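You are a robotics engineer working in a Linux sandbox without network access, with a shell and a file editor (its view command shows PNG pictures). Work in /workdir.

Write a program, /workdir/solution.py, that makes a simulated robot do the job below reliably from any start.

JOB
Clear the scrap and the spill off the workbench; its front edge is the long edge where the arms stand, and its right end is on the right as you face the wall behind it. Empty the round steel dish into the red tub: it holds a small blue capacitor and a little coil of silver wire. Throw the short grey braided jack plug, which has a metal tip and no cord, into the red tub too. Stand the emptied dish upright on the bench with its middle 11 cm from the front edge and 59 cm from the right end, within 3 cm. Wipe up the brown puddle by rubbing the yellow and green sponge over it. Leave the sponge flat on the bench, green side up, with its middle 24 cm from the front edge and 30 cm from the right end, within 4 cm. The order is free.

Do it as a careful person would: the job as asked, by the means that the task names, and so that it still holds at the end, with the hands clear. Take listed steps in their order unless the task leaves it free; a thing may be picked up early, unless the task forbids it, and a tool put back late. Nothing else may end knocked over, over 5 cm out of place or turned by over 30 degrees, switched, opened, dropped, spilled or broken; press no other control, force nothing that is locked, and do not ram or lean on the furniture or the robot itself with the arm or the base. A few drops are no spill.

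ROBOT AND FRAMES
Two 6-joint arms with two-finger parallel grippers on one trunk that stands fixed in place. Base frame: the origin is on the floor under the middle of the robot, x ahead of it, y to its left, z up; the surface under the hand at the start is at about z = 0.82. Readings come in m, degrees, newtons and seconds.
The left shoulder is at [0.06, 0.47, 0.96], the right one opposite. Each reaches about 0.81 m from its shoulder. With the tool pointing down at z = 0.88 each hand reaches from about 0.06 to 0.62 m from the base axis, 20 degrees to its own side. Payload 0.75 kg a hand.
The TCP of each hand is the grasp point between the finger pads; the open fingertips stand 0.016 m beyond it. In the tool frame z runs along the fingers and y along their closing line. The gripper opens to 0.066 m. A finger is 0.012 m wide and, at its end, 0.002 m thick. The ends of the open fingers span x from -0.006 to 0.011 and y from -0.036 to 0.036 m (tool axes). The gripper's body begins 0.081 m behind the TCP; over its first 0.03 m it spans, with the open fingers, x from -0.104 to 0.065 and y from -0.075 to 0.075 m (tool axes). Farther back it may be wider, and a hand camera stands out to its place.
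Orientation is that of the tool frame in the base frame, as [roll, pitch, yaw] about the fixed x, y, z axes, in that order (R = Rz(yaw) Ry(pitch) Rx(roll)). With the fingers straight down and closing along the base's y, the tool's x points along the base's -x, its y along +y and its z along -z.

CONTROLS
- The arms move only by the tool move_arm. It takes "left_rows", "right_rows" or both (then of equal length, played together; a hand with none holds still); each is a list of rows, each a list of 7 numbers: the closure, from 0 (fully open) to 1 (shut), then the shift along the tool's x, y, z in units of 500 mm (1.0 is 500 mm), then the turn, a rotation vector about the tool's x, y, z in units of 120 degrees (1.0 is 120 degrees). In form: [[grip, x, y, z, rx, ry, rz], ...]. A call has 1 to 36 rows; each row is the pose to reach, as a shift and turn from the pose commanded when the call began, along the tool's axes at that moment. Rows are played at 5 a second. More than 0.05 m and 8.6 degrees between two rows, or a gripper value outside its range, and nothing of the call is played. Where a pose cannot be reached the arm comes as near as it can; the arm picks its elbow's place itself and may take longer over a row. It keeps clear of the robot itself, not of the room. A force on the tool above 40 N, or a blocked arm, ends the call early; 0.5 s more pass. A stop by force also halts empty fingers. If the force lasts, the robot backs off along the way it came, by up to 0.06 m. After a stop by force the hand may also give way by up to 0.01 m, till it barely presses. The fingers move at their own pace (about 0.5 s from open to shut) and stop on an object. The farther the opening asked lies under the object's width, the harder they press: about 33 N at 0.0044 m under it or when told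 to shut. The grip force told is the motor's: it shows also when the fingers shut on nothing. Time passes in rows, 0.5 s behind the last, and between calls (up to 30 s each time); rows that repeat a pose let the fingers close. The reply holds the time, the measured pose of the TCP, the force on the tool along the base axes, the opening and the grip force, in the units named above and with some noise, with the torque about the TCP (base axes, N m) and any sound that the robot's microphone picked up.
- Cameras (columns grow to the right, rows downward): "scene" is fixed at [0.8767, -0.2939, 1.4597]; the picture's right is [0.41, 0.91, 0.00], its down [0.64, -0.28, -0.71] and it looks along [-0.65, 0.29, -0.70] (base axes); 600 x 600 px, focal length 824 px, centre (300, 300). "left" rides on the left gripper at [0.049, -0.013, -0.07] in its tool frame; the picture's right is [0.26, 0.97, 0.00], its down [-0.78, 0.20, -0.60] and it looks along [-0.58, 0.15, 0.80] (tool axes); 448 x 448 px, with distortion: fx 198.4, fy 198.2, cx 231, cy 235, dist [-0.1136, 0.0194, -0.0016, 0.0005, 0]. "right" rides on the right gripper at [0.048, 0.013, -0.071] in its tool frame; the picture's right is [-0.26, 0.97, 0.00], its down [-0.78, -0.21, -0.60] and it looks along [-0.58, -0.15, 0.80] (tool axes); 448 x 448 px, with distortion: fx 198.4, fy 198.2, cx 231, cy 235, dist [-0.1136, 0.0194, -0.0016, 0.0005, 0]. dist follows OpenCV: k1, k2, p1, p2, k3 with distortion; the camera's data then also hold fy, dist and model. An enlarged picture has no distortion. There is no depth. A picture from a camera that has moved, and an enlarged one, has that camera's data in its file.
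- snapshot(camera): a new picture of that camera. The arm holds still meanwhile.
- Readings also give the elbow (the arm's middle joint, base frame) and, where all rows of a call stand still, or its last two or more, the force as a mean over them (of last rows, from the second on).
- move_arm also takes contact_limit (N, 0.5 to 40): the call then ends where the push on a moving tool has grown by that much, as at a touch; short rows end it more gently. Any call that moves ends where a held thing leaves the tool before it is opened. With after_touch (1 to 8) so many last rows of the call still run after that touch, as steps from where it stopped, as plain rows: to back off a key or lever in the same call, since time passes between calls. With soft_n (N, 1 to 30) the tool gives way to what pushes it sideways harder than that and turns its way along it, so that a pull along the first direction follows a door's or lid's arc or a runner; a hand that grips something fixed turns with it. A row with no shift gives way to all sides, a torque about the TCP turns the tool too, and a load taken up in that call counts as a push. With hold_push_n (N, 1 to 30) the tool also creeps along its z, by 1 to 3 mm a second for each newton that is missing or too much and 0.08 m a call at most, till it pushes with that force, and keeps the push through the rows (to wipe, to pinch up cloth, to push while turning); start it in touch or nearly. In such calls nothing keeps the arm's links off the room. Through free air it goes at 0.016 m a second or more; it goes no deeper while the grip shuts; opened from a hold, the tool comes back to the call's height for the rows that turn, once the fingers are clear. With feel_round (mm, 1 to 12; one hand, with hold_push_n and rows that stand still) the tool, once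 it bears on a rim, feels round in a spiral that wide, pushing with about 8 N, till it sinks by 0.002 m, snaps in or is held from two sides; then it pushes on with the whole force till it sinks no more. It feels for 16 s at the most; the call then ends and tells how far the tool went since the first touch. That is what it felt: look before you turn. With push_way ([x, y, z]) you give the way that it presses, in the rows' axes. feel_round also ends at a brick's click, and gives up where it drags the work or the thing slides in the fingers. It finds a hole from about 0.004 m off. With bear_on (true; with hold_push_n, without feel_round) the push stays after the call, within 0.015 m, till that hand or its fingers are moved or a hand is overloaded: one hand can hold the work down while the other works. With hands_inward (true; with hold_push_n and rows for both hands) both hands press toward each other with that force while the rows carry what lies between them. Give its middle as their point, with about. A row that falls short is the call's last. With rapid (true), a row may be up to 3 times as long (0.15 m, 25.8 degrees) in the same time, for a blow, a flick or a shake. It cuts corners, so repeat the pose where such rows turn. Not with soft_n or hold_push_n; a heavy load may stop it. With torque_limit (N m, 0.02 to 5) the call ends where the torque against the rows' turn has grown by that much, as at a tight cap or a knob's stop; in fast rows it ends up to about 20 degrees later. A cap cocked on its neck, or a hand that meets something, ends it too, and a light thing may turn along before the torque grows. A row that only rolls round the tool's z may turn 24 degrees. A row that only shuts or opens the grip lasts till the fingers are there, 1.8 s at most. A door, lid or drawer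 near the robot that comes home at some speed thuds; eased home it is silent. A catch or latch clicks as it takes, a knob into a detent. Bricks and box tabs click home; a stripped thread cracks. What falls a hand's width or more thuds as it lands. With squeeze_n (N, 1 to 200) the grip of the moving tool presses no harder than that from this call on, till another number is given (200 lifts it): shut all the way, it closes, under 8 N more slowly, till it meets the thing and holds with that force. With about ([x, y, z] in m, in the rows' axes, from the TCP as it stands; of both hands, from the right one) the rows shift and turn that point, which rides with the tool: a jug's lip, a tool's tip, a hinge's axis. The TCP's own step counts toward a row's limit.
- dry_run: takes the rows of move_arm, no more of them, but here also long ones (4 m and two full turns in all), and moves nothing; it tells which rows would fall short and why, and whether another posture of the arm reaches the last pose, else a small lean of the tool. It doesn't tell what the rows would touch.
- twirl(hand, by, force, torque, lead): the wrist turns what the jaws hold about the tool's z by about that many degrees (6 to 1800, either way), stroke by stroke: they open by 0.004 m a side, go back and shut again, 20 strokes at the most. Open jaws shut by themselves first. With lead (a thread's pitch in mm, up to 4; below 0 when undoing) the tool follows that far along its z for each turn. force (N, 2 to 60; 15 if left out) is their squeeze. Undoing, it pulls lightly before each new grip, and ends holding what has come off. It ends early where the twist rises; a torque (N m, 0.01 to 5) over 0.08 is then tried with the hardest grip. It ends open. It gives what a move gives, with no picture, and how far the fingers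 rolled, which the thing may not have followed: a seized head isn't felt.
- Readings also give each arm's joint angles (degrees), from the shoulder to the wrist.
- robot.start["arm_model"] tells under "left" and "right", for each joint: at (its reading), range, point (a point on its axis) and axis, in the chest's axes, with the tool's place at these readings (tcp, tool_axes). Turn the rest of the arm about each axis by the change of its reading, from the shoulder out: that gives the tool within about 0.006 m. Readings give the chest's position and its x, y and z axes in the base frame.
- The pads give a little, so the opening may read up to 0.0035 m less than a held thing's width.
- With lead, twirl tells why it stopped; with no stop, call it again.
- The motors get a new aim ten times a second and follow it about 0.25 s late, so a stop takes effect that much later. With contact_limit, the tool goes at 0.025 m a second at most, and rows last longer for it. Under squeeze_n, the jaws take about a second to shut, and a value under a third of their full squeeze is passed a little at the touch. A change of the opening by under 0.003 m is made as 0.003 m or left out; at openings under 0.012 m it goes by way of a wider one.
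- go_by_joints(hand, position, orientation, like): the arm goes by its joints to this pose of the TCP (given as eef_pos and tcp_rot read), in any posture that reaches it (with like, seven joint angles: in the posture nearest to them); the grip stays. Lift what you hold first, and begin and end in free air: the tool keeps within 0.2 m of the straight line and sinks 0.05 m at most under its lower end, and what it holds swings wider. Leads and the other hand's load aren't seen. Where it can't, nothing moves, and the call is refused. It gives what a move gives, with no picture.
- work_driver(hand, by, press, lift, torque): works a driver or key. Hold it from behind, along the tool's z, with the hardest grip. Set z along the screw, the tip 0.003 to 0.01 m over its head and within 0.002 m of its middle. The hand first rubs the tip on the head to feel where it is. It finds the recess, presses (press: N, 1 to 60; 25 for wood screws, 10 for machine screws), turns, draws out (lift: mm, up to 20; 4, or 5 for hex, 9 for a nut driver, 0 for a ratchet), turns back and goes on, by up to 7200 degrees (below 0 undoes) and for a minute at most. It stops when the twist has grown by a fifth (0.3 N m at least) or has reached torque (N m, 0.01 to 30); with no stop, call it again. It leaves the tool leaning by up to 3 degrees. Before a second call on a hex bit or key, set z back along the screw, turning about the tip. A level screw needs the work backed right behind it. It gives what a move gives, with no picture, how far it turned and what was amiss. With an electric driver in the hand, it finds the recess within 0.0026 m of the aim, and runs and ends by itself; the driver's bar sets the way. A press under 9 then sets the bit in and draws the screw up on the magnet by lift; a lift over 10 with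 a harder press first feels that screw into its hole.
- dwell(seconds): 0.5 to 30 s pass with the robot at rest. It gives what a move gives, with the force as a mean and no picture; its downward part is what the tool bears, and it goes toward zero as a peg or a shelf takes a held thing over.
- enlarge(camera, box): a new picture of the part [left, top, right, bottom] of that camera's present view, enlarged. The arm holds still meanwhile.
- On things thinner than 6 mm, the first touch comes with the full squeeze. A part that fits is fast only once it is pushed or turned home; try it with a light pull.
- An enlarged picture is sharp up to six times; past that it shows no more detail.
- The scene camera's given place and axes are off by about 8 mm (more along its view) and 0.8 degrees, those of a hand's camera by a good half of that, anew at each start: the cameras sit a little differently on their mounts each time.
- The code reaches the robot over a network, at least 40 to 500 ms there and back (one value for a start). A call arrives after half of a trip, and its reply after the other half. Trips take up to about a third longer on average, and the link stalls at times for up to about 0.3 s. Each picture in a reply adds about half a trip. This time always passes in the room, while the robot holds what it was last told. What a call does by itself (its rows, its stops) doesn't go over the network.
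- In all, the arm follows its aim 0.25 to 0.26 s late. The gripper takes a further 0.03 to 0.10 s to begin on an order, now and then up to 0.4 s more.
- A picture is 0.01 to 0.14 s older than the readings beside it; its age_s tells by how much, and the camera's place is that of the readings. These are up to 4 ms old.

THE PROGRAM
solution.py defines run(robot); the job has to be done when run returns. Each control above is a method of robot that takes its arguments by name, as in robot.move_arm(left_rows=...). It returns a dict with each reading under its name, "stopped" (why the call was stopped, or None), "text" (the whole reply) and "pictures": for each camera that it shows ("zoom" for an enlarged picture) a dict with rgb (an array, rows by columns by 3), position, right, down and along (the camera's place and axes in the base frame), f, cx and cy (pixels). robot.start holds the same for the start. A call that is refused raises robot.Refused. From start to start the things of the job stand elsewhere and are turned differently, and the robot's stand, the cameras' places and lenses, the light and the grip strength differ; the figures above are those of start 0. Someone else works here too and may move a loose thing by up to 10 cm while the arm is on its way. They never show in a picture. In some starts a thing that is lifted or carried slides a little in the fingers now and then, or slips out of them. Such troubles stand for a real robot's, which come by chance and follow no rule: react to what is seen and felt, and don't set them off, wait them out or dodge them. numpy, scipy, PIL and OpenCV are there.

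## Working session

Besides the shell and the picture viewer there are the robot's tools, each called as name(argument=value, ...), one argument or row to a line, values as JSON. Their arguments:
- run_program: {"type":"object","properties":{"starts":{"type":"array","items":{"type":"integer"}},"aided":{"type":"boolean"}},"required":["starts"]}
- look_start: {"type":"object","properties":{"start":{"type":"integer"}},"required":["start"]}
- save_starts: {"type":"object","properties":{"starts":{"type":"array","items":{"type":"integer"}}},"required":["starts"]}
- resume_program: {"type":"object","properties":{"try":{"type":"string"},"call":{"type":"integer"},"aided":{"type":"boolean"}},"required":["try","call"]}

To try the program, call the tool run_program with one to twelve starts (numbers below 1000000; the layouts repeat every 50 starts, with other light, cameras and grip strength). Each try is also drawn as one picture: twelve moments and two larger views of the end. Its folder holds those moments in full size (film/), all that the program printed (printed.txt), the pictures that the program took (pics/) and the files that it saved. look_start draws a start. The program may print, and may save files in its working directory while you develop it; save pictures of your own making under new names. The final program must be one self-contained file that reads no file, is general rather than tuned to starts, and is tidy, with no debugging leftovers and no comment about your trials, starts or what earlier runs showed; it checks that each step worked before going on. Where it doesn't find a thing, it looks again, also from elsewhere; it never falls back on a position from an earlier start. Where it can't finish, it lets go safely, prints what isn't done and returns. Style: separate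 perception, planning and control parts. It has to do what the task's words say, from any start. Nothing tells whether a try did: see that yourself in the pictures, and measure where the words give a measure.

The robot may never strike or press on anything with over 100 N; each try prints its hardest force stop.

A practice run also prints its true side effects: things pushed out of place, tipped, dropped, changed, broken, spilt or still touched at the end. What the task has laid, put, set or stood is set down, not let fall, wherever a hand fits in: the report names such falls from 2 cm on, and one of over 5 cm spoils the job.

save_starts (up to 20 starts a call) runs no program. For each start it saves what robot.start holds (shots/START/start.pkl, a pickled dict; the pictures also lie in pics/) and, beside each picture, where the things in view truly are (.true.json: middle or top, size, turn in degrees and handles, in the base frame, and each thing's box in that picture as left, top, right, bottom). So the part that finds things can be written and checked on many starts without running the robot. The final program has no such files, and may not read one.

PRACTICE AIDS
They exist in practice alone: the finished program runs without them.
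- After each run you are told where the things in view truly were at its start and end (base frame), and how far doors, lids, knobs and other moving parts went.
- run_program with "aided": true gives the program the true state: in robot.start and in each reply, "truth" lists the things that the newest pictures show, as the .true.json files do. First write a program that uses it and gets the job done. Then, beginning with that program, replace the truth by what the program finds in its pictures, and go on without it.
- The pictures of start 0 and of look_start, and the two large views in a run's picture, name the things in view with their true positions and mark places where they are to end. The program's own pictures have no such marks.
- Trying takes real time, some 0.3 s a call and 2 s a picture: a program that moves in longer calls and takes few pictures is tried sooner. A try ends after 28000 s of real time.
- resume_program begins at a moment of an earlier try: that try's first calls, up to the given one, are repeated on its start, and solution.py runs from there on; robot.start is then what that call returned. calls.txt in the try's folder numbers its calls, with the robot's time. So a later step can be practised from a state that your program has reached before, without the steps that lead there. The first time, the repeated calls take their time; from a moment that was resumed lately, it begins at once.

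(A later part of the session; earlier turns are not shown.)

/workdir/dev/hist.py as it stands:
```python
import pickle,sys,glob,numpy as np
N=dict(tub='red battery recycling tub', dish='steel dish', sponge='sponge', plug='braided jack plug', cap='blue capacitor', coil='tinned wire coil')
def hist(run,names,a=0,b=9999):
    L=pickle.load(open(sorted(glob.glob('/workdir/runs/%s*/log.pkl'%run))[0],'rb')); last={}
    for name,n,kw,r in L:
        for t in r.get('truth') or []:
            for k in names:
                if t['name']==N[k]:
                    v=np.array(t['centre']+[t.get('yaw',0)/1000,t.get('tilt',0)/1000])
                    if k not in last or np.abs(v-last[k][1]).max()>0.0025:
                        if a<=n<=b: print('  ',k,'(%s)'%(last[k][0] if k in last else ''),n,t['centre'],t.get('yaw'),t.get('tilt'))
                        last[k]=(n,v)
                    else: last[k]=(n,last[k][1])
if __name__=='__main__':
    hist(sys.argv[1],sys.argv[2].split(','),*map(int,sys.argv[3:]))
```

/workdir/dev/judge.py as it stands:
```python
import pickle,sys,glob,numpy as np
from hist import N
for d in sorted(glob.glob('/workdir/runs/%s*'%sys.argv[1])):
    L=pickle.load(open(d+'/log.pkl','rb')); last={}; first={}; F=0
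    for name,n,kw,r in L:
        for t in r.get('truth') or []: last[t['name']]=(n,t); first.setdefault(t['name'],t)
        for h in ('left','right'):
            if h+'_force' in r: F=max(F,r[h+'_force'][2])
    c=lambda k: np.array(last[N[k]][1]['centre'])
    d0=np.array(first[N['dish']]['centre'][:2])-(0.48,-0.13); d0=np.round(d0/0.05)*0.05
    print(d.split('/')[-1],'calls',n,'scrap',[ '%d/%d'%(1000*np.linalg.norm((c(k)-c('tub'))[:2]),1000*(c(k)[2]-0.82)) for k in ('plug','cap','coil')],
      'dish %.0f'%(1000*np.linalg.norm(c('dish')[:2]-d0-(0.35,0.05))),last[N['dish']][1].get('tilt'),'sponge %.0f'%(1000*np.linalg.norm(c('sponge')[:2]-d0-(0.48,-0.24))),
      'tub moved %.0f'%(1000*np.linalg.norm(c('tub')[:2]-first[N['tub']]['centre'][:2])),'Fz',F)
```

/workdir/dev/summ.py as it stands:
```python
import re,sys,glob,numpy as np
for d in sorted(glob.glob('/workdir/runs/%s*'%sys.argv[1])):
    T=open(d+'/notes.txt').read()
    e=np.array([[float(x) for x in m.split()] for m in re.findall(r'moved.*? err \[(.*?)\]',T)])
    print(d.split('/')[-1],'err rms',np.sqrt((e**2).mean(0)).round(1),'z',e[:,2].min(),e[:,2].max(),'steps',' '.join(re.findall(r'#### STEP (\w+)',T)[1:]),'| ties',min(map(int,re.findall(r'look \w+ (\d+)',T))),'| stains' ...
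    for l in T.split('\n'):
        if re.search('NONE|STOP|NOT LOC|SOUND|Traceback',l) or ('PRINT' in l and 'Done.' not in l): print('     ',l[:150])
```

run_program(
  starts=[152,170,173,120,112,169,100,128,106,164,172,115],
  aided=true,
)

```text
start 152: the program ran to its end; ended at 352 s after 133 calls; force stops 0; side effects: none; picture: runs/024_start152/film.png
truly, at the start (base frame, m): blue capacitor middle [0.497, -0.024, 0.83], turned -90.0 degrees; red battery recycling tub middle [0.468, 0.204, 0.847], turned -36.0 degrees; braided jack plug middle [0.327, 0.278, 0.824], turned -163.0 degrees; steel dish middle [0.48, -0.03, 0.834], turned -90.0 degrees; workbench front strip top [0.365, 0.45, 0.82], turned -90.0 degrees; sponge middle [0.299, -0.122, 0.836]; green filter board middle [0.6, 0.02, 0.826], turned -82.0 degrees; battery pack middle [0.605, 0.343, 0.829], turned -89.0 degrees; back cover middle [0.61, 0.334, 0.824], turned -89.0 degrees; bench cleaner bottle middle [0.55, -0.37, 0.932], turned -90.0 degrees; bench cleaner bottle trigger middle [0.55, -0.339, 1.0], turned to -0.0 degrees (shut 0.0, open 20.0); small hex driver middle [0.693, 0.178, 0.826], turned -154.0 degrees; precision screwdriver middle [0.685, 0.234, 0.825], turned -131.0 degrees
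truly, at the end (base frame, m): blue capacitor middle [0.481, 0.228, 0.828], turned 124.0 degrees; red battery recycling tub middle [0.468, 0.205, 0.847], turned -36.0 degrees; tinned wire coil middle [0.456, 0.226, 0.825], turned -71.0 degrees; braided jack plug middle [0.469, 0.2, 0.826], turned 147.0 degrees; steel dish middle [0.35, 0.147, 0.834], turned -56.0 degrees; sponge middle [0.478, -0.14, 0.836]; bench cleaner bottle trigger middle [0.55, -0.339, 1.0], turned to -0.0 degrees (shut 0.0, open 20.0); microfibre cloth middle [0.368, -0.282, 0.823], its own corners [[0.275, -0.184, 0.823], [0.269, -0.37, 0.823], [0.455, -0.377, 0.823], [0.461, -0.191, 0.823]], 100% lying open; bench cleaner bottle middle [0.55, -0.37, 0.932], turned -90.0 degrees; white battery wire middle [0.582, 0.416, 0.842]; black battery wire middle [0.584, 0.416, 0.843]; open radio middle [0.61, 0.506, 0.845], turned -90.0 degrees; battery pack middle [0.605, 0.343, 0.829], turned -89.0 degrees; back cover middle [0.61, 0.334, 0.824], turned -89.0 degrees; flux brush middle [0.581, -0.27, 0.828], turned -10.0 degrees
truly, parts that move: bench cleaner bottle trigger turns from 0 (shut) to 20 (open) degrees: -0 at the start, -0 to -0 on the way, -0 at the end; soldering station switch turns from -12 (shut) to 12 (open) degrees: -12 at the start, -12 to -12 on the way, -12 at the end; temperature dial turns from -135 (shut) to 135 (open) degrees: -45 at the start, -45 to -45 on the way, -45 at the end
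Done.

start 170: the program ran to its end; ended at 332 s after 134 calls; force stops 0; side effects: none; picture: runs/024_start170/film.png
truly, at the start (base frame, m): blue capacitor middle [0.497, -0.124, 0.83], turned -90.0 degrees; red battery recycling tub middle [0.46, 0.042, 0.847], turned -1.0 degrees; tinned wire coil middle [0.465, -0.13, 0.827], turned -90.0 degrees; braided jack plug middle [0.48, 0.263, 0.824], turned -113.0 degrees; steel dish middle [0.48, -0.13, 0.834], turned -90.0 degrees; workbench front strip top [0.365, 0.35, 0.82], turned -90.0 degrees; sponge middle [0.315, -0.24, 0.836]; microfibre cloth middle [0.368, -0.382, 0.823], its own corners [[0.275, -0.284, 0.823], [0.269, -0.47, 0.823], [0.455, -0.477, 0.823], [0.461, -0.291, 0.823]], 100% lying open; bench cleaner bottle trigger middle [0.55, -0.439, 1.0], turned to -0.0 degrees (shut 0.0, open 20.0); green filter board middle [0.6, -0.08, 0.826], turned -82.0 degrees; bench cleaner bottle middle [0.55, -0.47, 0.932], turned -90.0 degrees; battery pack middle [0.605, 0.243, 0.829], turned -89.0 degrees; back cover middle [0.61, 0.234, 0.824], turned -89.0 degrees
truly, at the end (base frame, m): blue capacitor middle [0.452, 0.008, 0.828], turned 9.0 degrees; red battery recycling tub middle [0.46, 0.042, 0.847], turned -1.0 degrees; tinned wire coil middle [0.445, 0.03, 0.825], turned -80.0 degrees; braided jack plug middle [0.47, 0.036, 0.826], turned -47.0 degrees; steel dish middle [0.352, 0.053, 0.834], turned 26.0 degrees; workbench front strip top [0.365, 0.35, 0.82], turned -90.0 degrees; sponge middle [0.483, -0.236, 0.836]; microfibre cloth middle [0.368, -0.382, 0.823], its own corners [[0.275, -0.284, 0.823], [0.269, -0.47, 0.823], [0.455, -0.477, 0.823],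 [0.461, -0.291, 0.823]], 100% lying open; black battery wire middle [0.584, 0.316, 0.843]; open radio middle [0.61, 0.406, 0.845], turned -90.0 degrees
truly, parts that move: bench cleaner bottle trigger turns from 0 (shut) to 20 (open) degrees: -0 at the start, -0 to -0 on the way, -0 at the end; clear screw box lid turns from 0 (shut) to 175 (open) degrees: 95 at the start, 95 to 95 on the way, 95 at the end
Done.

start 173: the program ran to its end; ended at 344 s after 135 calls; force stops 0; side effects: none; picture: runs/024_start173/film.png
truly, at the start (base frame, m): blue capacitor middle [0.547, -0.124, 0.83], turned -90.0 degrees; red battery recycling tub middle [0.532, -0.014, 0.847], turned -148.0 degrees; tinned wire coil middle [0.515, -0.13, 0.827], turned -90.0 degrees; braided jack plug middle [0.458, 0.218, 0.824], turned -50.0 degrees; steel dish middle [0.53, -0.13, 0.834], turned -90.0 degrees; workbench front strip top [0.415, 0.35, 0.82], turned -90.0 degrees; sponge middle [0.328, -0.188, 0.836]; microfibre cloth middle [0.418, -0.382, 0.823], its own corners [[0.325, -0.285, 0.823], [0.319, -0.47, 0.823], [0.505, -0.477, 0.823], [0.511, -0.291, 0.823]], 100% lying open; bench cleaner bottle trigger middle [0.6, -0.439, 1.0], turned to -0.0 degrees (shut 0.0, open 20.0); bench cleaner bottle middle [0.6, -0.47, 0.932], turned -90.0 degrees; flux brush middle [0.631, -0.37, 0.828], turned -10.0 degrees; flux pen's cap middle [0.692, -0.231, 0.826], turned 0.0 degrees; flux pen middle [0.692, -0.184, 0.826], turned 0.0 degrees; green filter board middle [0.65, -0.08, 0.826], turned -82.0 degrees; soldering iron middle [0.786, -0.25, 0.9], turned 0.0 degrees
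truly, at the end (base frame, m): blue capacitor middle [0.553, -0.044, 0.828], turned 45.0 degrees; red battery recycling tub middle [0.532, -0.014, 0.847], turned -148.0 degrees; tinned wire coil middle [0.559, -0.022, 0.83], turned 2.0 degrees; braided jack plug middle [0.536, -0.038, 0.826], turned -41.0 degrees; steel dish middle [0.399, 0.051, 0.834], turned -120.0 degrees; sponge middle [0.526, -0.241, 0.836]; microfibre cloth middle [0.418, -0.382, 0.823], its own corners [[0.325, -0.285, 0.823], [0.319, -0.47, 0.823], [0.505, -0.477, 0.823], [0.511, -0.291, 0.823]], 100% lying open; bench cleaner bottle trigger middle [0.6, -0.439, 1.0], turned to -0.0 degrees (shut 0.0, open 20.0); bench cleaner bottle middle [0.6, -0.47, 0.932], turned -90.0 degrees
truly, parts that move: bench cleaner bottle trigger turns from 0 (shut) to 20 (open) degrees: -0 at the start, -0 to -0 on the way, -0 at the end
Done.

start 120: the program ran to its end; ended at 323 s after 135 calls; force stops 0; side effects: none; picture: runs/024_start120/film.png
truly, at the start (base frame, m): blue capacitor middle [0.497, -0.124, 0.83], turned -90.0 degrees; red battery recycling tub middle [0.46, 0.042, 0.847], turned -1.0 degrees; tinned wire coil middle [0.465, -0.13, 0.827], turned -90.0 degrees; braided jack plug middle [0.48, 0.263, 0.824], turned -113.0 degrees; steel dish middle [0.48, -0.13, 0.834], turned -90.0 degrees; workbench front strip top [0.365, 0.35, 0.82], turned -90.0 degrees; sponge middle [0.315, -0.24, 0.836]; microfibre cloth middle [0.368, -0.382, 0.823], its own corners [[0.275, -0.284, 0.823], [0.269, -0.47, 0.823], [0.455, -0.477, 0.823], [0.461, -0.291, 0.823]], 100% lying open; bench cleaner bottle middle [0.55, -0.47, 0.932], turned -90.0 degrees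; flux brush middle [0.581, -0.37, 0.828], turned -10.0 degrees; flux pen's cap middle [0.642, -0.231, 0.826], turned 0.0 degrees; green filter board middle [0.6, -0.08, 0.826], turned -82.0 degrees; flux pen middle [0.642, -0.183, 0.826], turned 0.0 degrees; soldering iron middle [0.736, -0.25, 0.9], turned 0.0 degrees; battery pack middle [0.605, 0.243, 0.829], turned -89.0 degrees; back cover middle [0.61, 0.234, 0.824], turned -89.0 degrees
truly, at the end (base frame, m): blue capacitor middle [0.479, 0.053, 0.828], turned -44.0 degrees; red battery recycling tub middle [0.46, 0.042, 0.847], turned -1.0 degrees; tinned wire coil middle [0.445, 0.058, 0.825], turned 90.0 degrees; braided jack plug middle [0.472, 0.038, 0.826], turned -49.0 degrees; steel dish middle [0.352, 0.049, 0.834], turned 16.0 degrees; workbench front strip top [0.365, 0.35, 0.82], turned -90.0 degrees; sponge middle [0.48, -0.238, 0.836]; bench cleaner bottle trigger middle [0.55, -0.439, 1.0], turned to -0.0 degrees (shut 0.0, open 20.0); microfibre cloth middle [0.368, -0.382, 0.823], its own corners [[0.275, -0.284, 0.823], [0.269, -0.47, 0.823], [0.455, -0.477, 0.823], [0.461, -0.291, 0.823]], 100% lying open; bench cleaner bottle middle [0.55, -0.47, 0.932], turned -90.0 degrees; white battery wire middle [0.582, 0.316, 0.842]; black battery wire middle [0.584, 0.316, 0.843]; flux brush middle [0.581, -0.37, 0.828], turned -10.0 degrees; open radio middle [0.61, 0.406, 0.845], turned -90.0 degrees
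truly, parts that move: bench cleaner bottle trigger turns from 0 (shut) to 20 (open) degrees: -0 at the start, -0 to -0 on the way, -0 at the end
Done.

start 112: the program ran to its end; ended at 377 s after 154 calls; force stops 0; side effects: none; picture: runs/024_start112/film.png
truly, at the start (base frame, m): blue capacitor middle [0.547, -0.074, 0.83], turned -90.0 degrees; red battery recycling tub middle [0.538, 0.048, 0.847], turned -14.0 degrees; tinned wire coil middle [0.515, -0.08, 0.827], turned -90.0 degrees; braided jack plug middle [0.428, 0.104, 0.824], turned -116.0 degrees; steel dish middle [0.53, -0.08, 0.834], turned -90.0 degrees; workbench front strip top [0.415, 0.4, 0.82], turned -90.0 degrees; sponge middle [0.423, -0.184, 0.836]; microfibre cloth middle [0.418, -0.332, 0.823], its own corners [[0.325, -0.234, 0.823], [0.319, -0.42, 0.823], [0.505, -0.427, 0.823], [0.511, -0.241, 0.823]], 100% lying open
truly, at the end (base frame, m): blue capacitor middle [0.538, 0.072, 0.828], turned -24.0 degrees; red battery recycling tub middle [0.538, 0.048, 0.847], turned -14.0 degrees; tinned wire coil middle [0.536, 0.037, 0.829], turned -7.0 degrees; braided jack plug middle [0.553, 0.044, 0.826], turned 0.0 degrees; steel dish middle [0.4, 0.097, 0.834], turned -39.0 degrees; workbench front strip top [0.415, 0.4, 0.82], turned -90.0 degrees; sponge middle [0.53, -0.19, 0.836]; microfibre cloth middle [0.418, -0.332, 0.823], its own corners [[0.325, -0.234, 0.823], [0.319, -0.42, 0.823], [0.505, -0.427, 0.823], [0.511, -0.241, 0.823]], 100% lying open; bench cleaner bottle trigger middle [0.6, -0.389, 1.0], turned to -0.0 degrees (shut 0.0, open 20.0); bench cleaner bottle middle [0.6, -0.42, 0.932], turned -90.0 degrees; white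 battery wire middle [0.632, 0.366, 0.842]
truly, parts that move: bench cleaner bottle trigger turns from 0 (shut) to 20 (open) degrees: -0 at the start, -0 to -0 on the way, -0 at the end; soldering station switch turns from -12 (shut) to 12 (open) degrees: -12 at the start, -12 to -12 on the way, -12 at the end
Done.

start 169: the program ran to its end; ended at 302 s after 136 calls; force stops 0; side effects: none; picture: runs/024_start169/film.png
truly, at the start (base frame, m): blue capacitor middle [0.497, -0.024, 0.83], turned -90.0 degrees; red battery recycling tub middle [0.472, 0.26, 0.847], turned 93.0 degrees; tinned wire coil middle [0.465, -0.03, 0.827], turned -90.0 degrees; braided jack plug middle [0.384, 0.329, 0.824], turned 57.0 degrees; steel dish middle [0.48, -0.03, 0.834], turned -90.0 degrees; workbench front strip top [0.365, 0.45, 0.82], turned -90.0 degrees; sponge middle [0.306, -0.122, 0.836]; microfibre cloth middle [0.368, -0.282, 0.823], its own corners [[0.275, -0.185, 0.823], [0.269, -0.37, 0.823], [0.455, -0.377, 0.823], [0.461, -0.191, 0.823]], 100% lying open; battery pack middle [0.606, 0.342, 0.829], turned -89.0 degrees; back cover middle [0.61, 0.334, 0.824], turned -89.0 degrees; bench cleaner bottle trigger middle [0.55, -0.339, 1.0], turned to -0.0 degrees (shut 0.0, open 20.0); precision screwdriver middle [0.685, 0.234, 0.825], turned -131.0 degrees; green filter board middle [0.6, 0.02, 0.826], turned -82.0 degrees; small hex driver middle [0.693, 0.178, 0.826], turned -154.0 degrees; bench cleaner bottle middle [0.55, -0.37, 0.932], turned -90.0 degrees; open radio middle [0.61, 0.506, 0.845], turned -90.0 degrees
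truly, at the end (base frame, m): blue capacitor middle [0.481, 0.27, 0.828], turned -11.0 degrees; red battery recycling tub middle [0.472, 0.26, 0.847], turned 93.0 degrees; tinned wire coil middle [0.489, 0.288, 0.825], turned 95.0 degrees; braided jack plug middle [0.471, 0.259, 0.826], turned -4.0 degrees; steel dish middle [0.35, 0.146, 0.834], turned -50.0 degrees; workbench front strip top [0.365, 0.45, 0.82], turned -90.0 degrees; sponge middle [0.481, -0.14, 0.836]; bench cleaner bottle trigger middle [0.55, -0.339, 1.0], turned to -0.0 degrees (shut 0.0, open 20.0); microfibre cloth middle [0.368, -0.282, 0.823], its own corners [[0.275, -0.185, 0.823], [0.269, -0.37, 0.823], [0.455, -0.377, 0.823], [0.461, -0.191, 0.823]], 100% lying open; bench cleaner bottle middle [0.55, -0.37, 0.932], turned -90.0 degrees; battery plug middle [0.577, 0.424, 0.849], turned -90.0 degrees; white battery wire middle [0.582, 0.416, 0.842]; black battery wire middle [0.584, 0.416, 0.843]; open radio middle [0.61, 0.506, 0.845], turned -90.0 degrees; battery pack middle [0.606, 0.342, 0.829], turned -89.0 degrees; back cover middle [0.61, 0.334, 0.824], turned -89.0 degrees
truly, parts that move: bench cleaner bottle trigger turns from 0 (shut) to 20 (open) degrees: -0 at the start, -0 to -0 on the way, -0 at the end
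Done.

start 100: the program ran to its end; ended at 357 s after 142 calls; force stops 0; side effects: none; picture: runs/024_start100/film.png
truly, at the start (base frame, m): blue capacitor middle [0.497, -0.124, 0.83], turned -90.0 degrees; red battery recycling tub middle [0.468, 0.02, 0.847], turned 34.0 degrees; tinned wire coil middle [0.465, -0.13, 0.827], turned -90.0 degrees; braided jack plug middle [0.398, 0.142, 0.824], turned 158.0 degrees; steel dish middle [0.48, -0.13, 0.834], turned -90.0 degrees; workbench front strip top [0.365, 0.35, 0.82], turned -90.0 degrees; sponge middle [0.46, -0.232, 0.836]; bench cleaner bottle trigger middle [0.55, -0.439, 1.0], turned to -0.0 degrees (shut 0.0, open 20.0); microfibre cloth middle [0.368, -0.382, 0.823], its own corners [[0.275, -0.285, 0.823], [0.269, -0.47, 0.823], [0.455, -0.477, 0.823], [0.461, -0.291, 0.823]], 100% lying open; bench cleaner bottle middle [0.55, -0.47, 0.932], turned -90.0 degrees; flux brush middle [0.581, -0.37, 0.828], turned -10.0 degrees; flux pen's cap middle [0.642, -0.231, 0.826], turned 0.0 degrees; green filter board middle [0.6, -0.08, 0.826], turned -82.0 degrees; flux pen middle [0.642, -0.184, 0.826], turned 0.0 degrees; soldering iron middle [0.736, -0.25, 0.9], turned 0.0 degrees; battery pack middle [0.606, 0.242, 0.829], turned -89.0 degrees
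truly, at the end (base frame, m): blue capacitor middle [0.459, -0.005, 0.828], turned -118.0 degrees; red battery recycling tub middle [0.468, 0.02, 0.847], turned 34.0 degrees; tinned wire coil middle [0.473, 0.046, 0.825], turned 99.0 degrees; braided jack plug middle [0.462, 0.026, 0.826], turned 136.0 degrees; steel dish middle [0.35, 0.049, 0.834], turned 19.0 degrees; sponge middle [0.482, -0.238, 0.836]; bench cleaner bottle trigger middle [0.55, -0.439, 1.0], turned to -0.0 degrees (shut 0.0, open 20.0); microfibre cloth middle [0.368, -0.382, 0.823], its own corners [[0.275, -0.285, 0.823], [0.269, -0.47, 0.823], [0.455, -0.477, 0.823], [0.461, -0.291, 0.823]], 100% lying open; bench cleaner bottle middle [0.55, -0.47, 0.932], turned -90.0 degrees; white battery wire middle [0.582, 0.316, 0.842]; open radio middle [0.61, 0.406, 0.845], turned -90.0 degrees; flux brush middle [0.581, -0.37, 0.828], turned -10.0 degrees
truly, parts that move: bench cleaner bottle trigger turns from 0 (shut) to 20 (open) degrees: -0 at the start, -0 to -0 on the way, -0 at the end
Done.

start 128: the program ran to its end; ended at 339 s after 138 calls; force stops 0; side effects: none; picture: runs/024_start128/film.png
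truly, at the start (base frame, m): blue capacitor middle [0.447, -0.074, 0.83], turned -90.0 degrees; red battery recycling tub middle [0.425, 0.056, 0.847], turned -95.0 degrees; tinned wire coil middle [0.415, -0.08, 0.827], turned -90.0 degrees; braided jack plug middle [0.32, 0.274, 0.824], turned 82.0 degrees; steel dish middle [0.43, -0.08, 0.834], turned -90.0 degrees; workbench front strip top [0.315, 0.4, 0.82], turned -90.0 degrees; sponge middle [0.334, -0.176, 0.836]; microfibre cloth middle [0.318, -0.332, 0.823], its own corners [[0.225, -0.234, 0.823], [0.219, -0.42, 0.823], [0.405, -0.427, 0.823], [0.411, -0.241, 0.823]], 100% lying open; green filter board middle [0.55, -0.03, 0.826], turned -82.0 degrees; battery pack middle [0.555, 0.293, 0.829], turned -89.0 degrees; small hex driver middle [0.643, 0.128, 0.826], turned -154.0 degrees; back cover middle [0.56, 0.284, 0.824], turned -89.0 degrees; precision screwdriver middle [0.635, 0.184, 0.825], turned -131.0 degrees; flux pen middle [0.592, -0.133, 0.826], turned 0.0 degrees; bench cleaner bottle middle [0.5, -0.42, 0.932], turned -90.0 degrees; flux pen's cap middle [0.592, -0.181, 0.826], turned 0.0 degrees
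truly, at the end (base frame, m): blue capacitor middle [0.444, 0.062, 0.83], turned 74.0 degrees; red battery recycling tub middle [0.425, 0.056, 0.847], turned -95.0 degrees; tinned wire coil middle [0.433, 0.045, 0.83], turned -57.0 degrees; braided jack plug middle [0.429, 0.061, 0.826], turned 134.0 degrees; steel dish middle [0.3, 0.097, 0.834], turned 26.0 degrees; workbench front strip top [0.315, 0.4, 0.82], turned -90.0 degrees; sponge middle [0.426, -0.191, 0.836]; bench cleaner bottle trigger middle [0.5, -0.389, 1.0], turned to -0.0 degrees (shut 0.0, open 20.0); microfibre cloth middle [0.318, -0.332, 0.823], its own corners [[0.225, -0.234, 0.823], [0.219, -0.42, 0.823], [0.405, -0.427, 0.823], [0.411, -0.241, 0.823]], 100% lying open; bench cleaner bottle middle [0.5, -0.42, 0.932], turned -90.0 degrees; open radio middle [0.56, 0.456, 0.845], turned -90.0 degrees; flux brush middle [0.531, -0.32, 0.828], turned -10.0 degrees; battery pack middle [0.555, 0.293, 0.829], turned -89.0 degrees; back cover middle [0.56, 0.284, 0.824], turned -89.0 degrees; silicone work mat middle [0.618, 0.392, 0.822], turned -87.0 degrees
truly, parts that move: bench cleaner bottle trigger turns from 0 (shut) to 20 (open) degrees: -0 at the start, -0 to -0 on the way, -0 at the end
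Done.

start 106: the program ran to its end; ended at 338 s after 142 calls; force stops 0; side effects: none; picture: runs/024_start106/film.png
truly, at the start (base frame, m): blue capacitor middle [0.547, -0.024, 0.83], turned -90.0 degrees; red battery recycling tub middle [0.535, 0.132, 0.847], turned -5.0 degrees; tinned wire coil middle [0.515, -0.03, 0.827], turned -90.0 degrees; braided jack plug middle [0.44, 0.114, 0.824], turned 42.0 degrees; steel dish middle [0.53, -0.03, 0.834], turned -90.0 degrees; sponge middle [0.365, -0.094, 0.836]; microfibre cloth middle [0.418, -0.282, 0.823], its own corners [[0.325, -0.185, 0.823], [0.319, -0.37, 0.823], [0.505, -0.377, 0.823], [0.511, -0.191, 0.823]], 100% lying open; bench cleaner bottle trigger middle [0.6, -0.339, 1.0], turned to -0.0 degrees (shut 0.0, open 20.0); bench cleaner bottle middle [0.6, -0.37, 0.932], turned -90.0 degrees; flux brush middle [0.631, -0.27, 0.828], turned -10.0 degrees; green filter board middle [0.65, 0.02, 0.826], turned -82.0 degrees; flux pen's cap middle [0.692, -0.131, 0.826], turned 0.0 degrees
truly, at the end (base frame, m): blue capacitor middle [0.57, 0.074, 0.828], turned 14.0 degrees; red battery recycling tub middle [0.567, 0.068, 0.847], turned -12.0 degrees; tinned wire coil middle [0.544, 0.092, 0.825], turned 120.0 degrees; braided jack plug middle [0.549, 0.047, 0.826], turned 129.0 degrees; steel dish middle [0.399, 0.15, 0.834], turned -74.0 degrees; workbench front strip top [0.415, 0.45, 0.82], turned -90.0 degrees; sponge middle [0.526, -0.14, 0.836]; microfibre cloth middle [0.418, -0.282, 0.823], its own corners [[0.325, -0.185, 0.823], [0.319, -0.37, 0.823], [0.505, -0.377, 0.823], [0.511, -0.191, 0.823]], 100% lying open; bench cleaner bottle trigger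 middle [0.6, -0.339, 1.0], turned to -0.0 degrees (shut 0.0, open 20.0); bench cleaner bottle middle [0.6, -0.37, 0.932], turned -90.0 degrees; white battery wire middle [0.632, 0.416, 0.842]; black battery wire middle [0.634, 0.416, 0.843]
truly, parts that move: bench cleaner bottle trigger turns from 0 (shut) to 20 (open) degrees: -0 at the start, -0 to -0 on the way, -0 at the end
Done.

start 164: the program ran to its end; ended at 368 s after 159 calls; force stops 0; side effects: none; picture: runs/024_start164/film.png
truly, at the start (base frame, m): blue capacitor middle [0.547, -0.124, 0.83], turned -90.0 degrees; red battery recycling tub middle [0.462, 0.154, 0.847], turned -175.0 degrees; tinned wire coil middle [0.515, -0.13, 0.827], turned -90.0 degrees; braided jack plug middle [0.351, 0.16, 0.824], turned -103.0 degrees; steel dish middle [0.53, -0.13, 0.834], turned -90.0 degrees; workbench front strip top [0.415, 0.35, 0.82], turned -90.0 degrees; sponge middle [0.383, -0.22, 0.836]; microfibre cloth middle [0.418, -0.382, 0.823], its own corners [[0.325, -0.285, 0.823], [0.319, -0.47, 0.823], [0.505, -0.477, 0.823], [0.511, -0.291, 0.823]], 100% lying open; bench cleaner bottle middle [0.6, -0.47, 0.932], turned -90.0 degrees; green filter board middle [0.65, -0.08, 0.826], turned -82.0 degrees; flux brush middle [0.631, -0.37, 0.828], turned -10.0 degrees; flux pen's cap middle [0.692, -0.231, 0.826], turned 0.0 degrees; flux pen middle [0.692, -0.184, 0.826], turned 0.0 degrees
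truly, at the end (base frame, m): blue capacitor middle [0.458, 0.122, 0.828], turned -14.0 degrees; red battery recycling tub middle [0.462, 0.154, 0.847], turned -175.0 degrees; tinned wire coil middle [0.468, 0.187, 0.825], turned -93.0 degrees; braided jack plug middle [0.452, 0.144, 0.826], turned -34.0 degrees; steel dish middle [0.403, 0.05, 0.834], turned -65.0 degrees; workbench front strip top [0.415, 0.35, 0.82], turned -90.0 degrees; sponge middle [0.528, -0.24, 0.836]; microfibre cloth middle [0.418, -0.382, 0.823], its own corners [[0.325, -0.285, 0.823], [0.319, -0.47, 0.823], [0.505, -0.477, 0.823], [0.511, -0.291, 0.823]], 100% lying open; bench cleaner bottle trigger middle [0.6, -0.439, 1.0], turned to -0.0 degrees (shut 0.0, open 20.0); bench cleaner bottle middle [0.6, -0.47, 0.932], turned -90.0 degrees
truly, parts that move: bench cleaner bottle trigger turns from 0 (shut) to 20 (open) degrees: -0 at the start, -0 to -0 on the way, -0 at the end; temperature dial turns from -135 (shut) to 135 (open) degrees: -45 at the start, -45 to -45 on the way, -45 at the end
Done.

start 172: the program ran to its end; ended at 351 s after 142 calls; force stops 0; side effects: none; picture: runs/024_start172/film.png
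truly, at the start (base frame, m): blue capacitor middle [0.447, -0.124, 0.83], turned -90.0 degrees; red battery recycling tub middle [0.423, -0.03, 0.847], turned 179.0 degrees; tinned wire coil middle [0.415, -0.13, 0.827], turned -90.0 degrees; braided jack plug middle [0.409, 0.182, 0.824], turned 10.0 degrees; steel dish middle [0.43, -0.13, 0.834], turned -90.0 degrees; workbench front strip top [0.315, 0.35, 0.82], turned -90.0 degrees; sponge middle [0.353, -0.241, 0.836]; bench cleaner bottle trigger middle [0.5, -0.439, 1.0], turned to -0.0 degrees (shut 0.0, open 20.0); microfibre cloth middle [0.318, -0.382, 0.823], its own corners [[0.225, -0.285, 0.823], [0.219, -0.47, 0.823], [0.405, -0.477, 0.823], [0.411, -0.291, 0.823]], 100% lying open; green filter board middle [0.55, -0.08, 0.826], turned -82.0 degrees; flux pen's cap middle [0.592, -0.231, 0.826], turned 0.0 degrees; flux pen middle [0.592, -0.184, 0.826], turned 0.0 degrees; bench cleaner bottle middle [0.5, -0.47, 0.932], turned -90.0 degrees; flux brush middle [0.531, -0.37, 0.828], turned -10.0 degrees; soldering iron middle [0.686, -0.25, 0.9], turned 0.0 degrees; battery pack middle [0.556, 0.242, 0.829], turned -89.0 degrees
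truly, at the end (base frame, m): blue capacitor middle [0.446, -0.032, 0.828], turned -45.0 degrees; red battery recycling tub middle [0.424, -0.03, 0.847], turned 179.0 degrees; tinned wire coil middle [0.399, -0.009, 0.825], turned 68.0 degrees; braided jack plug middle [0.433, -0.044, 0.826], turned -58.0 degrees; steel dish middle [0.298, 0.051, 0.834], turned -82.0 degrees; workbench front strip top [0.315, 0.35, 0.82], turned -90.0 degrees; sponge middle [0.433, -0.238, 0.836]; bench cleaner bottle trigger middle [0.5, -0.439, 1.0], turned to -0.0 degrees (shut 0.0, open 20.0); microfibre cloth middle [0.318, -0.382, 0.823], its own corners [[0.225, -0.285, 0.823], [0.219, -0.47, 0.823], [0.405, -0.477, 0.823], [0.411, -0.291, 0.823]], 100% lying open; bench cleaner bottle middle [0.5, -0.47, 0.932], turned -90.0 degrees; flux brush middle [0.531, -0.37, 0.828], turned -10.0 degrees
truly, parts that move: bench cleaner bottle trigger turns from 0 (shut) to 20 (open) degrees: -0 at the start, -0 to -0 on the way, -0 at the end
Done.

start 115: the program ran to its end; ended at 357 s after 136 calls; force stops 0; side effects: none; picture: runs/024_start115/film.png
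truly, at the start (base frame, m): blue capacitor middle [0.447, -0.074, 0.83], turned -90.0 degrees; red battery recycling tub middle [0.424, 0.068, 0.847], turned 122.0 degrees; tinned wire coil middle [0.415, -0.08, 0.827], turned -90.0 degrees; braided jack plug middle [0.353, 0.274, 0.824], turned 116.0 degrees; steel dish middle [0.43, -0.08, 0.834], turned -90.0 degrees; workbench front strip top [0.315, 0.4, 0.82], turned -90.0 degrees; sponge middle [0.273, -0.173, 0.836]; bench cleaner bottle trigger middle [0.5, -0.389, 1.0], turned to -0.0 degrees (shut 0.0, open 20.0); microfibre cloth middle [0.318, -0.332, 0.823], its own corners [[0.225, -0.234, 0.823], [0.219, -0.42, 0.823], [0.405, -0.427, 0.823], [0.411, -0.241, 0.823]], 100% lying open; green filter board middle [0.55, -0.03, 0.826], turned -82.0 degrees; flux pen middle [0.592, -0.133, 0.826], turned 0.0 degrees; flux pen's cap middle [0.592, -0.181, 0.826], turned 0.0 degrees; bench cleaner bottle middle [0.5, -0.42, 0.932], turned -90.0 degrees; flux brush middle [0.531, -0.32, 0.828], turned -10.0 degrees; soldering iron middle [0.686, -0.2, 0.9], turned 0.0 degrees; solder reel middle [0.678, -0.117, 0.834], turned -90.0 degrees
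truly, at the end (base frame, m): blue capacitor middle [0.393, 0.054, 0.828], turned -41.0 degrees; red battery recycling tub middle [0.424, 0.068, 0.847], turned 122.0 degrees; tinned wire coil middle [0.443, 0.056, 0.825], turned -39.0 degrees; braided jack plug middle [0.418, 0.051, 0.826], turned 146.0 degrees; steel dish middle [0.301, 0.101, 0.834], turned 34.0 degrees; workbench front strip top [0.315, 0.4, 0.82], turned -90.0 degrees; sponge middle [0.435, -0.187, 0.836]; bench cleaner bottle trigger middle [0.5, -0.389, 1.0], turned to -0.0 degrees (shut 0.0, open 20.0); bench cleaner bottle middle [0.5, -0.42, 0.932], turned -90.0 degrees; microfibre cloth middle [0.318, -0.332, 0.823], its own corners [[0.225, -0.234, 0.823], [0.219, -0.42, 0.823], [0.405, -0.427, 0.823], [0.411, -0.241, 0.823]], 100% lying open; open radio middle [0.56, 0.456, 0.845], turned -90.0 degrees; flux brush middle [0.531, -0.32, 0.828], turned -10.0 degrees; battery pack middle [0.555, 0.293, 0.829], turned -89.0 degrees; back cover middle [0.56, 0.284, 0.824], turned -89.0 degrees; silicone work mat middle [0.618, 0.392, 0.822], turned -87.0 degrees
truly, parts that move: bench cleaner bottle trigger turns from 0 (shut) to 20 (open) degrees: -0 at the start, -0 to -0 on the way, -0 at the end
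Done.
```

```bash
cd /workdir; python dev/summ.py 024 | cut -c1-170; python dev/judge.py 024; grep -n "find tub\|STEP\|plan_drop\|plan_dish\|PRINT" runs/024_start106/notes.txt | cut -c1-150
```

```text
024_start100 err rms [1.3 1.4 2.1] z -5.9 5.0 steps throw_plug empty_dish wipe | ties 36 | stains ['7150', '7156', '7191', '0']
       66 152.3 find tub NONE true [[0.468, 0.02, 0.847], 34, 0]
024_start106 err rms [2.2 2.1 3.3] z -12.6 9.0 steps throw_plug empty_dish wipe | ties 37 | stains ['7178', '7183', '7156', '0']
       67 151.3 find tub NONE true [[0.567, 0.068, 0.847], -12, 0]
      111 256.0   look right NOT LOCATED Pose([ 0.3675 -0.1038  0.8438] yaw 2.9 tilt 24.0) [-5.1 -5.3 -8.3] [ 4.2  2.3 -3.1]
      112 258.6 STOP stopped in row 3 (right hand): the held thing left the tool; the commanded pose is now the measured one
      113 260.1 STOP stopped in row 2 (right hand): the held thing left the tool; the commanded pose is now the measured one
      120 280.5 STOP stopped in row 6 (right hand): the held thing left the tool; the commanded pose is now the measured one
      122 284.2 STOP stopped in row 7 (right hand): the held thing left the tool; the commanded pose is now the measured one
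024_start112 err rms [1.2 1.3 2.1] z -7.5 5.4 steps throw_plug empty_dish wipe | ties 31 | stains ['7098', '7095', '7134', '0']
       98 225.6 SOUND [heard: thud]
024_start115 err rms [0.9 0.9 2. ] z -5.2 5.5 steps throw_plug empty_dish wipe | ties 35 | stains ['7141', '7146', '7158', '0']
       63 154.4 find tub NONE true [[0.424, 0.068, 0.847], 122, 0]
      109 272.2 STOP stopped in row 2 (right hand): the held thing left the tool; the commanded pose is now the measured one
024_start120 err rms [1.5 1.5 2.4] z -6.6 9.1 steps throw_plug empty_dish wipe | ties 52 | stains ['7144', '7145', '7422', '0']
       66 143.5 find tub NONE true [[0.46, 0.042, 0.847], -1, 0]
024_start128 err rms [1.2 1.1 2.1] z -6.4 5.9 steps throw_plug empty_dish wipe | ties 47 | stains ['7136', '7137', '7415', '0']
       64 146.9 find tub NONE true [[0.425, 0.056, 0.847], -95, 0]
      112 261.7 STOP stopped in row 1 (right hand): the held thing left the tool; the commanded pose is now the measured one
024_start152 err rms [1.2 1.5 2.6] z -6.8 9.7 steps throw_plug empty_dish wipe | ties 50 | stains ['7146', '7144', '7436', '0']
       66 161.8 find tub NONE true [[0.468, 0.204, 0.847], -36, 0]
      109 274.2 STOP stopped in row 2 (right hand): the held thing left the tool; the commanded pose is now the measured one
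024_start164 err rms [1.3 1.3 1.8] z -7.1 3.7 steps throw_plug empty_dish wipe | ties 48 | stains ['7166', '7166', '7404', '0']
       91 195.5 find tub NONE true [[0.462, 0.154, 0.847], -175, 0]
      134 292.0   look right NOT LOCATED Pose([ 0.3829 -0.2273  0.844 ] yaw -18.2 tilt 12.1) [ 2.1 -0.5 -0.9] [-0.5  0.9  2.7]
024_start169 err rms [1.6 1.8 2.9] z -12.0 9.4 steps throw_plug empty_dish wipe | ties 53 | stains ['7127', '7131', '7160', '0']
       69 139.4 find tub NONE true [[0.472, 0.26, 0.847], 93, 0]
       78 162.5 SOUND [heard: thud]
       79 162.5   look left NOT LOCATED Pose([0.5011 0.2879 0.9625] yaw -248.0 tilt 106.1) [ 1.6  1.  -0.3] [ 0.6 -2.6 -0.3]
      112 234.8 STOP stopped in row 3 (right hand): the held thing left the tool; the commanded pose is now the measured one
024_start170 err rms [1.2 1.2 1.9] z -3.1 5.9 steps throw_plug empty_dish wipe | ties 55 | stains ['7068', '7068', '7072', '0']
       66 147.7 find tub NONE true [[0.46, 0.042, 0.847], -1, 0]
      109 253.6 STOP stopped in row 2 (right hand): the held thing left the tool; the commanded pose is now the measured one
024_start172 err rms [1.1 1.2 1.7] z -3.3 5.5 steps throw_plug empty_dish wipe | ties 29 | stains ['7132', '7134', '7168', '0']
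       69 153.8 find tub NONE true [[0.423, -0.03, 0.847], 179, 0]
      112 258.3 STOP stopped in row 2 (right hand): the held thing left the tool; the commanded pose is now the measured one
      113 258.9 STOP stopped in row 1 (right hand): the held thing left the tool; the commanded pose is now the measured one
024_start173 err rms [1.2 1.4 2.6] z -8.6 5.3 steps throw_plug empty_dish wipe | ties 43 | stains ['7222', '7214', '7693', '0']
       61 147.7   look right NOT LOCATED Pose([ 0.4949 -0.1221  0.8459] yaw 75.0 tilt 42.3) [-6.7  3.4 -9.2] [-3.5 -4.8  4. ]
       67 162.1 find tub NONE true [[0.532, -0.014, 0.847], -148, 0]
      109 267.9 STOP stopped in row 3 (right hand): the held thing left the tool; the commanded pose is now the measured one
024_start100 calls 142 scrap ['8/6', '26/8', '26/5'] dish 1 0 sponge 3 tub moved 0 Fz 11.3
024_start106 calls 142 scrap ['27/6', '6/8', '33/5'] dish 1 0 sponge 4 tub moved 72 Fz 10.0
024_start112 calls 154 scrap ['15/6', '23/8', '11/9'] dish 3 0 sponge 0 tub moved 0 Fz 8.4
024_start115 calls 136 scrap ['18/6', '34/8', '22/5'] dish 1 0 sponge 6 tub moved 0 Fz 8.9
024_start120 calls 135 scrap ['12/6', '21/8', '21/5'] dish 2 0 sponge 2 tub moved 0 Fz 10.9
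024_start128 calls 138 scrap ['6/6', '19/10', '13/10'] dish 3 0 sponge 4 tub moved 0 Fz 15.2
024_start152 calls 133 scrap ['5/6', '26/8', '24/5'] dish 3 0 sponge 2 tub moved 1 Fz 11.7
024_start164 calls 159 scrap ['14/6', '32/8', '33/5'] dish 3 0 sponge 2 tub moved 0 Fz 7.7
024_start169 calls 136 scrap ['1/6', '13/8', '32/5'] dish 4 0 sponge 1 tub moved 0 Fz 7.9
024_start170 calls 134 scrap ['11/6', '34/8', '19/5'] dish 4 0 sponge 5 tub moved 0 Fz 7.5
024_start172 calls 142 scrap ['16/6', '22/8', '32/5'] dish 2 0 sponge 4 tub moved 1 Fz 8.7
024_start173 calls 135 scrap ['24/6', '36/8', '28/10'] dish 1 0 sponge 4 tub moved 0 Fz 10.1
1:  0   0.0 #### STEP survey
11: 15  16.3 find tub [Thing(0.5355 0.1330 175.0)] true [[0.535, 0.132, 0.847], -5, 0]
15: 17  16.3 #### STEP throw_plug
16: 18  16.3 find tub [Thing(0.5356 0.1330 174.8)] true [[0.535, 0.132, 0.847], -5, 0]
19: 20  16.3 plan_drop 1.507 Pose([0.5339 0.1341 0.8741] yaw -6.8 tilt 20.0)
20: 20  16.3 plan_drop 407.9 Pose([0.5356 0.133  0.871 ] yaw 81.7 tilt 0.0)
34: 30  70.6 plan_drop 1.456 Pose([0.5339 0.1341 0.8721] yaw -35.3 tilt 20.0)
38: 33  79.1 find tub [Thing(0.5695 0.0669 78.2)] true [[0.567, 0.068, 0.847], -12, 0]
39: 33  79.1 plan_drop 2.047 Pose([0.5653 0.0702 0.8848] yaw -11.8 tilt 30.0)
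43: 35  83.5 find tub [Thing(0.5693 0.0679 78.8)] true [[0.567, 0.068, 0.847], -12, 0]
45: 36  83.5 plan_drop 2.023 Pose([0.5651 0.0713 0.8848] yaw -11.7 tilt 30.0)
57: 45 106.5 find tub [Thing(0.5685 0.0680 169.2)] true [[0.567, 0.068, 0.847], -12, 0]
61: 49 116.9 find tub [Thing(0.5682 0.0696 78.8)] true [[0.567, 0.068, 0.847], -12, 0]
65: 50 116.9 #### STEP empty_dish
66: 51 116.9 find tub [Thing(0.5682 0.0696 78.8)] true [[0.567, 0.068, 0.847], -12, 0]
68: 53 116.9 plan_dish_grasp left 1.55 Pose([-0.0243 -0.0287  0.0262] yaw -37.5 tilt 42.0)
87: 67 151.3 find tub NONE true [[0.567, 0.068, 0.847], -12, 0]
88: 68 151.3 find tub [Thing(0.5684 0.0697 78.9)] true [[0.567, 0.068, 0.847], -12, 0]
118: 93 219.8 find tub [Thing(0.5689 0.0685 168.8)] true [[0.567, 0.068, 0.847], -12, 0]
122: 97 230.4 find tub [Thing(0.5686 0.0699 168.8)] true [[0.567, 0.068, 0.847], -12, 0]
126: 98 230.4 #### STEP wipe
171:141 335.9 find tub [Thing(0.5686 0.0699 78.8)] true [[0.567, 0.068, 0.847], -12, 0]
175:142 335.9 PRINT Done.
```

save_starts(
  starts=[200,201,202,203,204,205,206,207,208,209,210,211,212,213,214,215,216,217,218,219],
)

```text
shots/200: start.pkl, pics/000_scene.true.json, pics/000_right.true.json, pics/000_left.true.json
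shots/201: start.pkl, pics/000_scene.true.json, pics/000_right.true.json, pics/000_left.true.json
shots/202: start.pkl, pics/000_scene.true.json, pics/000_right.true.json, pics/000_left.true.json
shots/203: start.pkl, pics/000_scene.true.json, pics/000_right.true.json, pics/000_left.true.json
shots/204: start.pkl, pics/000_scene.true.json, pics/000_right.true.json, pics/000_left.true.json
shots/205: start.pkl, pics/000_scene.true.json, pics/000_right.true.json, pics/000_left.true.json
shots/206: start.pkl, pics/000_scene.true.json, pics/000_right.true.json, pics/000_left.true.json
shots/207: start.pkl, pics/000_scene.true.json, pics/000_right.true.json, pics/000_left.true.json
shots/208: start.pkl, pics/000_scene.true.json, pics/000_right.true.json, pics/000_left.true.json
shots/209: start.pkl, pics/000_scene.true.json, pics/000_right.true.json, pics/000_left.true.json
shots/210: start.pkl, pics/000_scene.true.json, pics/000_right.true.json, pics/000_left.true.json
shots/211: start.pkl, pics/000_scene.true.json, pics/000_right.true.json, pics/000_left.true.json
shots/212: start.pkl, pics/000_scene.true.json, pics/000_right.true.json, pics/000_left.true.json
shots/213: start.pkl, pics/000_scene.true.json, pics/000_right.true.json, pics/000_left.true.json
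shots/214: start.pkl, pics/000_scene.true.json, pics/000_right.true.json, pics/000_left.true.json
shots/215: start.pkl, pics/000_scene.true.json, pics/000_right.true.json, pics/000_left.true.json
shots/216: start.pkl, pics/000_scene.true.json, pics/000_right.true.json, pics/000_left.true.json
shots/217: start.pkl, pics/000_scene.true.json, pics/000_right.true.json, pics/000_left.true.json
shots/218: start.pkl, pics/000_scene.true.json, pics/000_right.true.json, pics/000_left.true.json
shots/219: start.pkl, pics/000_scene.true.json, pics/000_right.true.json, pics/000_left.true.json
```

save_starts(
  starts=[220,221,222,223,224,225,226,227,228,229,250,251,252,253,254,255,256,257,258,259],
)

```text
shots/220: start.pkl, pics/000_scene.true.json, pics/000_right.true.json, pics/000_left.true.json
shots/221: start.pkl, pics/000_scene.true.json, pics/000_right.true.json, pics/000_left.true.json
shots/222: start.pkl, pics/000_scene.true.json, pics/000_right.true.json, pics/000_left.true.json
shots/223: start.pkl, pics/000_scene.true.json, pics/000_right.true.json, pics/000_left.true.json
shots/224: start.pkl, pics/000_scene.true.json, pics/000_right.true.json, pics/000_left.true.json
shots/225: start.pkl, pics/000_scene.true.json, pics/000_right.true.json, pics/000_left.true.json
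shots/226: start.pkl, pics/000_scene.true.json, pics/000_right.true.json, pics/000_left.true.json
shots/227: start.pkl, pics/000_scene.true.json, pics/000_right.true.json, pics/000_left.true.json
shots/228: start.pkl, pics/000_scene.true.json, pics/000_right.true.json, pics/000_left.true.json
shots/229: start.pkl, pics/000_scene.true.json, pics/000_right.true.json, pics/000_left.true.json
shots/250: start.pkl, pics/000_scene.true.json, pics/000_right.true.json, pics/000_left.true.json
shots/251: start.pkl, pics/000_scene.true.json, pics/000_right.true.json, pics/000_left.true.json
shots/252: start.pkl, pics/000_scene.true.json, pics/000_right.true.json, pics/000_left.true.json
shots/253: start.pkl, pics/000_scene.true.json, pics/000_right.true.json, pics/000_left.true.json
shots/254: start.pkl, pics/000_scene.true.json, pics/000_right.true.json, pics/000_left.true.json
shots/255: start.pkl, pics/000_scene.true.json, pics/000_right.true.json, pics/000_left.true.json
shots/256: start.pkl, pics/000_scene.true.json, pics/000_right.true.json, pics/000_left.true.json
shots/257: start.pkl, pics/000_scene.true.json, pics/000_right.true.json, pics/000_left.true.json
shots/258: start.pkl, pics/000_scene.true.json, pics/000_right.true.json, pics/000_left.true.json
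shots/259: start.pkl, pics/000_scene.true.json, pics/000_right.true.json, pics/000_left.true.json
```

save_starts(
  starts=[260,261,262,263,264,265,266,267,268,269,270,271,272,273,274,275,276,277,278,279],
)

```text
shots/260: start.pkl, pics/000_scene.true.json, pics/000_right.true.json, pics/000_left.true.json
shots/261: start.pkl, pics/000_scene.true.json, pics/000_right.true.json, pics/000_left.true.json
shots/262: start.pkl, pics/000_scene.true.json, pics/000_right.true.json, pics/000_left.true.json
shots/263: start.pkl, pics/000_scene.true.json, pics/000_right.true.json, pics/000_left.true.json
shots/264: start.pkl, pics/000_scene.true.json, pics/000_right.true.json, pics/000_left.true.json
shots/265: start.pkl, pics/000_scene.true.json, pics/000_right.true.json, pics/000_left.true.json
shots/266: start.pkl, pics/000_scene.true.json, pics/000_right.true.json, pics/000_left.true.json
shots/267: start.pkl, pics/000_scene.true.json, pics/000_right.true.json, pics/000_left.true.json
shots/268: start.pkl, pics/000_scene.true.json, pics/000_right.true.json, pics/000_left.true.json
shots/269: start.pkl, pics/000_scene.true.json, pics/000_right.true.json, pics/000_left.true.json
shots/270: start.pkl, pics/000_scene.true.json, pics/000_right.true.json, pics/000_left.true.json
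shots/271: start.pkl, pics/000_scene.true.json, pics/000_right.true.json, pics/000_left.true.json
shots/272: start.pkl, pics/000_scene.true.json, pics/000_right.true.json, pics/000_left.true.json
shots/273: start.pkl, pics/000_scene.true.json, pics/000_right.true.json, pics/000_left.true.json
shots/274: start.pkl, pics/000_scene.true.json, pics/000_right.true.json, pics/000_left.true.json
shots/275: start.pkl, pics/000_scene.true.json, pics/000_right.true.json, pics/000_left.true.json
shots/276: start.pkl, pics/000_scene.true.json, pics/000_right.true.json, pics/000_left.true.json
shots/277: start.pkl, pics/000_scene.true.json, pics/000_right.true.json, pics/000_left.true.json
shots/278: start.pkl, pics/000_scene.true.json, pics/000_right.true.json, pics/000_left.true.json
shots/279: start.pkl, pics/000_scene.true.json, pics/000_right.true.json, pics/000_left.true.json
```

save_starts(
  starts=[300,301,302,303,304,305,306,307,308,309,310,311,312,313,314,315,316,317,318,319],
)

```text
shots/300: start.pkl, pics/000_scene.true.json, pics/000_right.true.json, pics/000_left.true.json
shots/301: start.pkl, pics/000_scene.true.json, pics/000_right.true.json, pics/000_left.true.json
shots/302: start.pkl, pics/000_scene.true.json, pics/000_right.true.json, pics/000_left.true.json
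shots/303: start.pkl, pics/000_scene.true.json, pics/000_right.true.json, pics/000_left.true.json
shots/304: start.pkl, pics/000_scene.true.json, pics/000_right.true.json, pics/000_left.true.json
shots/305: start.pkl, pics/000_scene.true.json, pics/000_right.true.json, pics/000_left.true.json
shots/306: start.pkl, pics/000_scene.true.json, pics/000_right.true.json, pics/000_left.true.json
shots/307: start.pkl, pics/000_scene.true.json, pics/000_right.true.json, pics/000_left.true.json
shots/308: start.pkl, pics/000_scene.true.json, pics/000_right.true.json, pics/000_left.true.json
shots/309: start.pkl, pics/000_scene.true.json, pics/000_right.true.json, pics/000_left.true.json
shots/310: start.pkl, pics/000_scene.true.json, pics/000_right.true.json, pics/000_left.true.json
shots/311: start.pkl, pics/000_scene.true.json, pics/000_right.true.json, pics/000_left.true.json
shots/312: start.pkl, pics/000_scene.true.json, pics/000_right.true.json, pics/000_left.true.json
shots/313: start.pkl, pics/000_scene.true.json, pics/000_right.true.json, pics/000_left.true.json
shots/314: start.pkl, pics/000_scene.true.json, pics/000_right.true.json, pics/000_left.true.json
shots/315: start.pkl, pics/000_scene.true.json, pics/000_right.true.json, pics/000_left.true.json
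shots/316: start.pkl, pics/000_scene.true.json, pics/000_right.true.json, pics/000_left.true.json
shots/317: start.pkl, pics/000_scene.true.json, pics/000_right.true.json, pics/000_left.true.json
shots/318: start.pkl, pics/000_scene.true.json, pics/000_right.true.json, pics/000_left.true.json
shots/319: start.pkl, pics/000_scene.true.json, pics/000_right.true.json, pics/000_left.true.json
```

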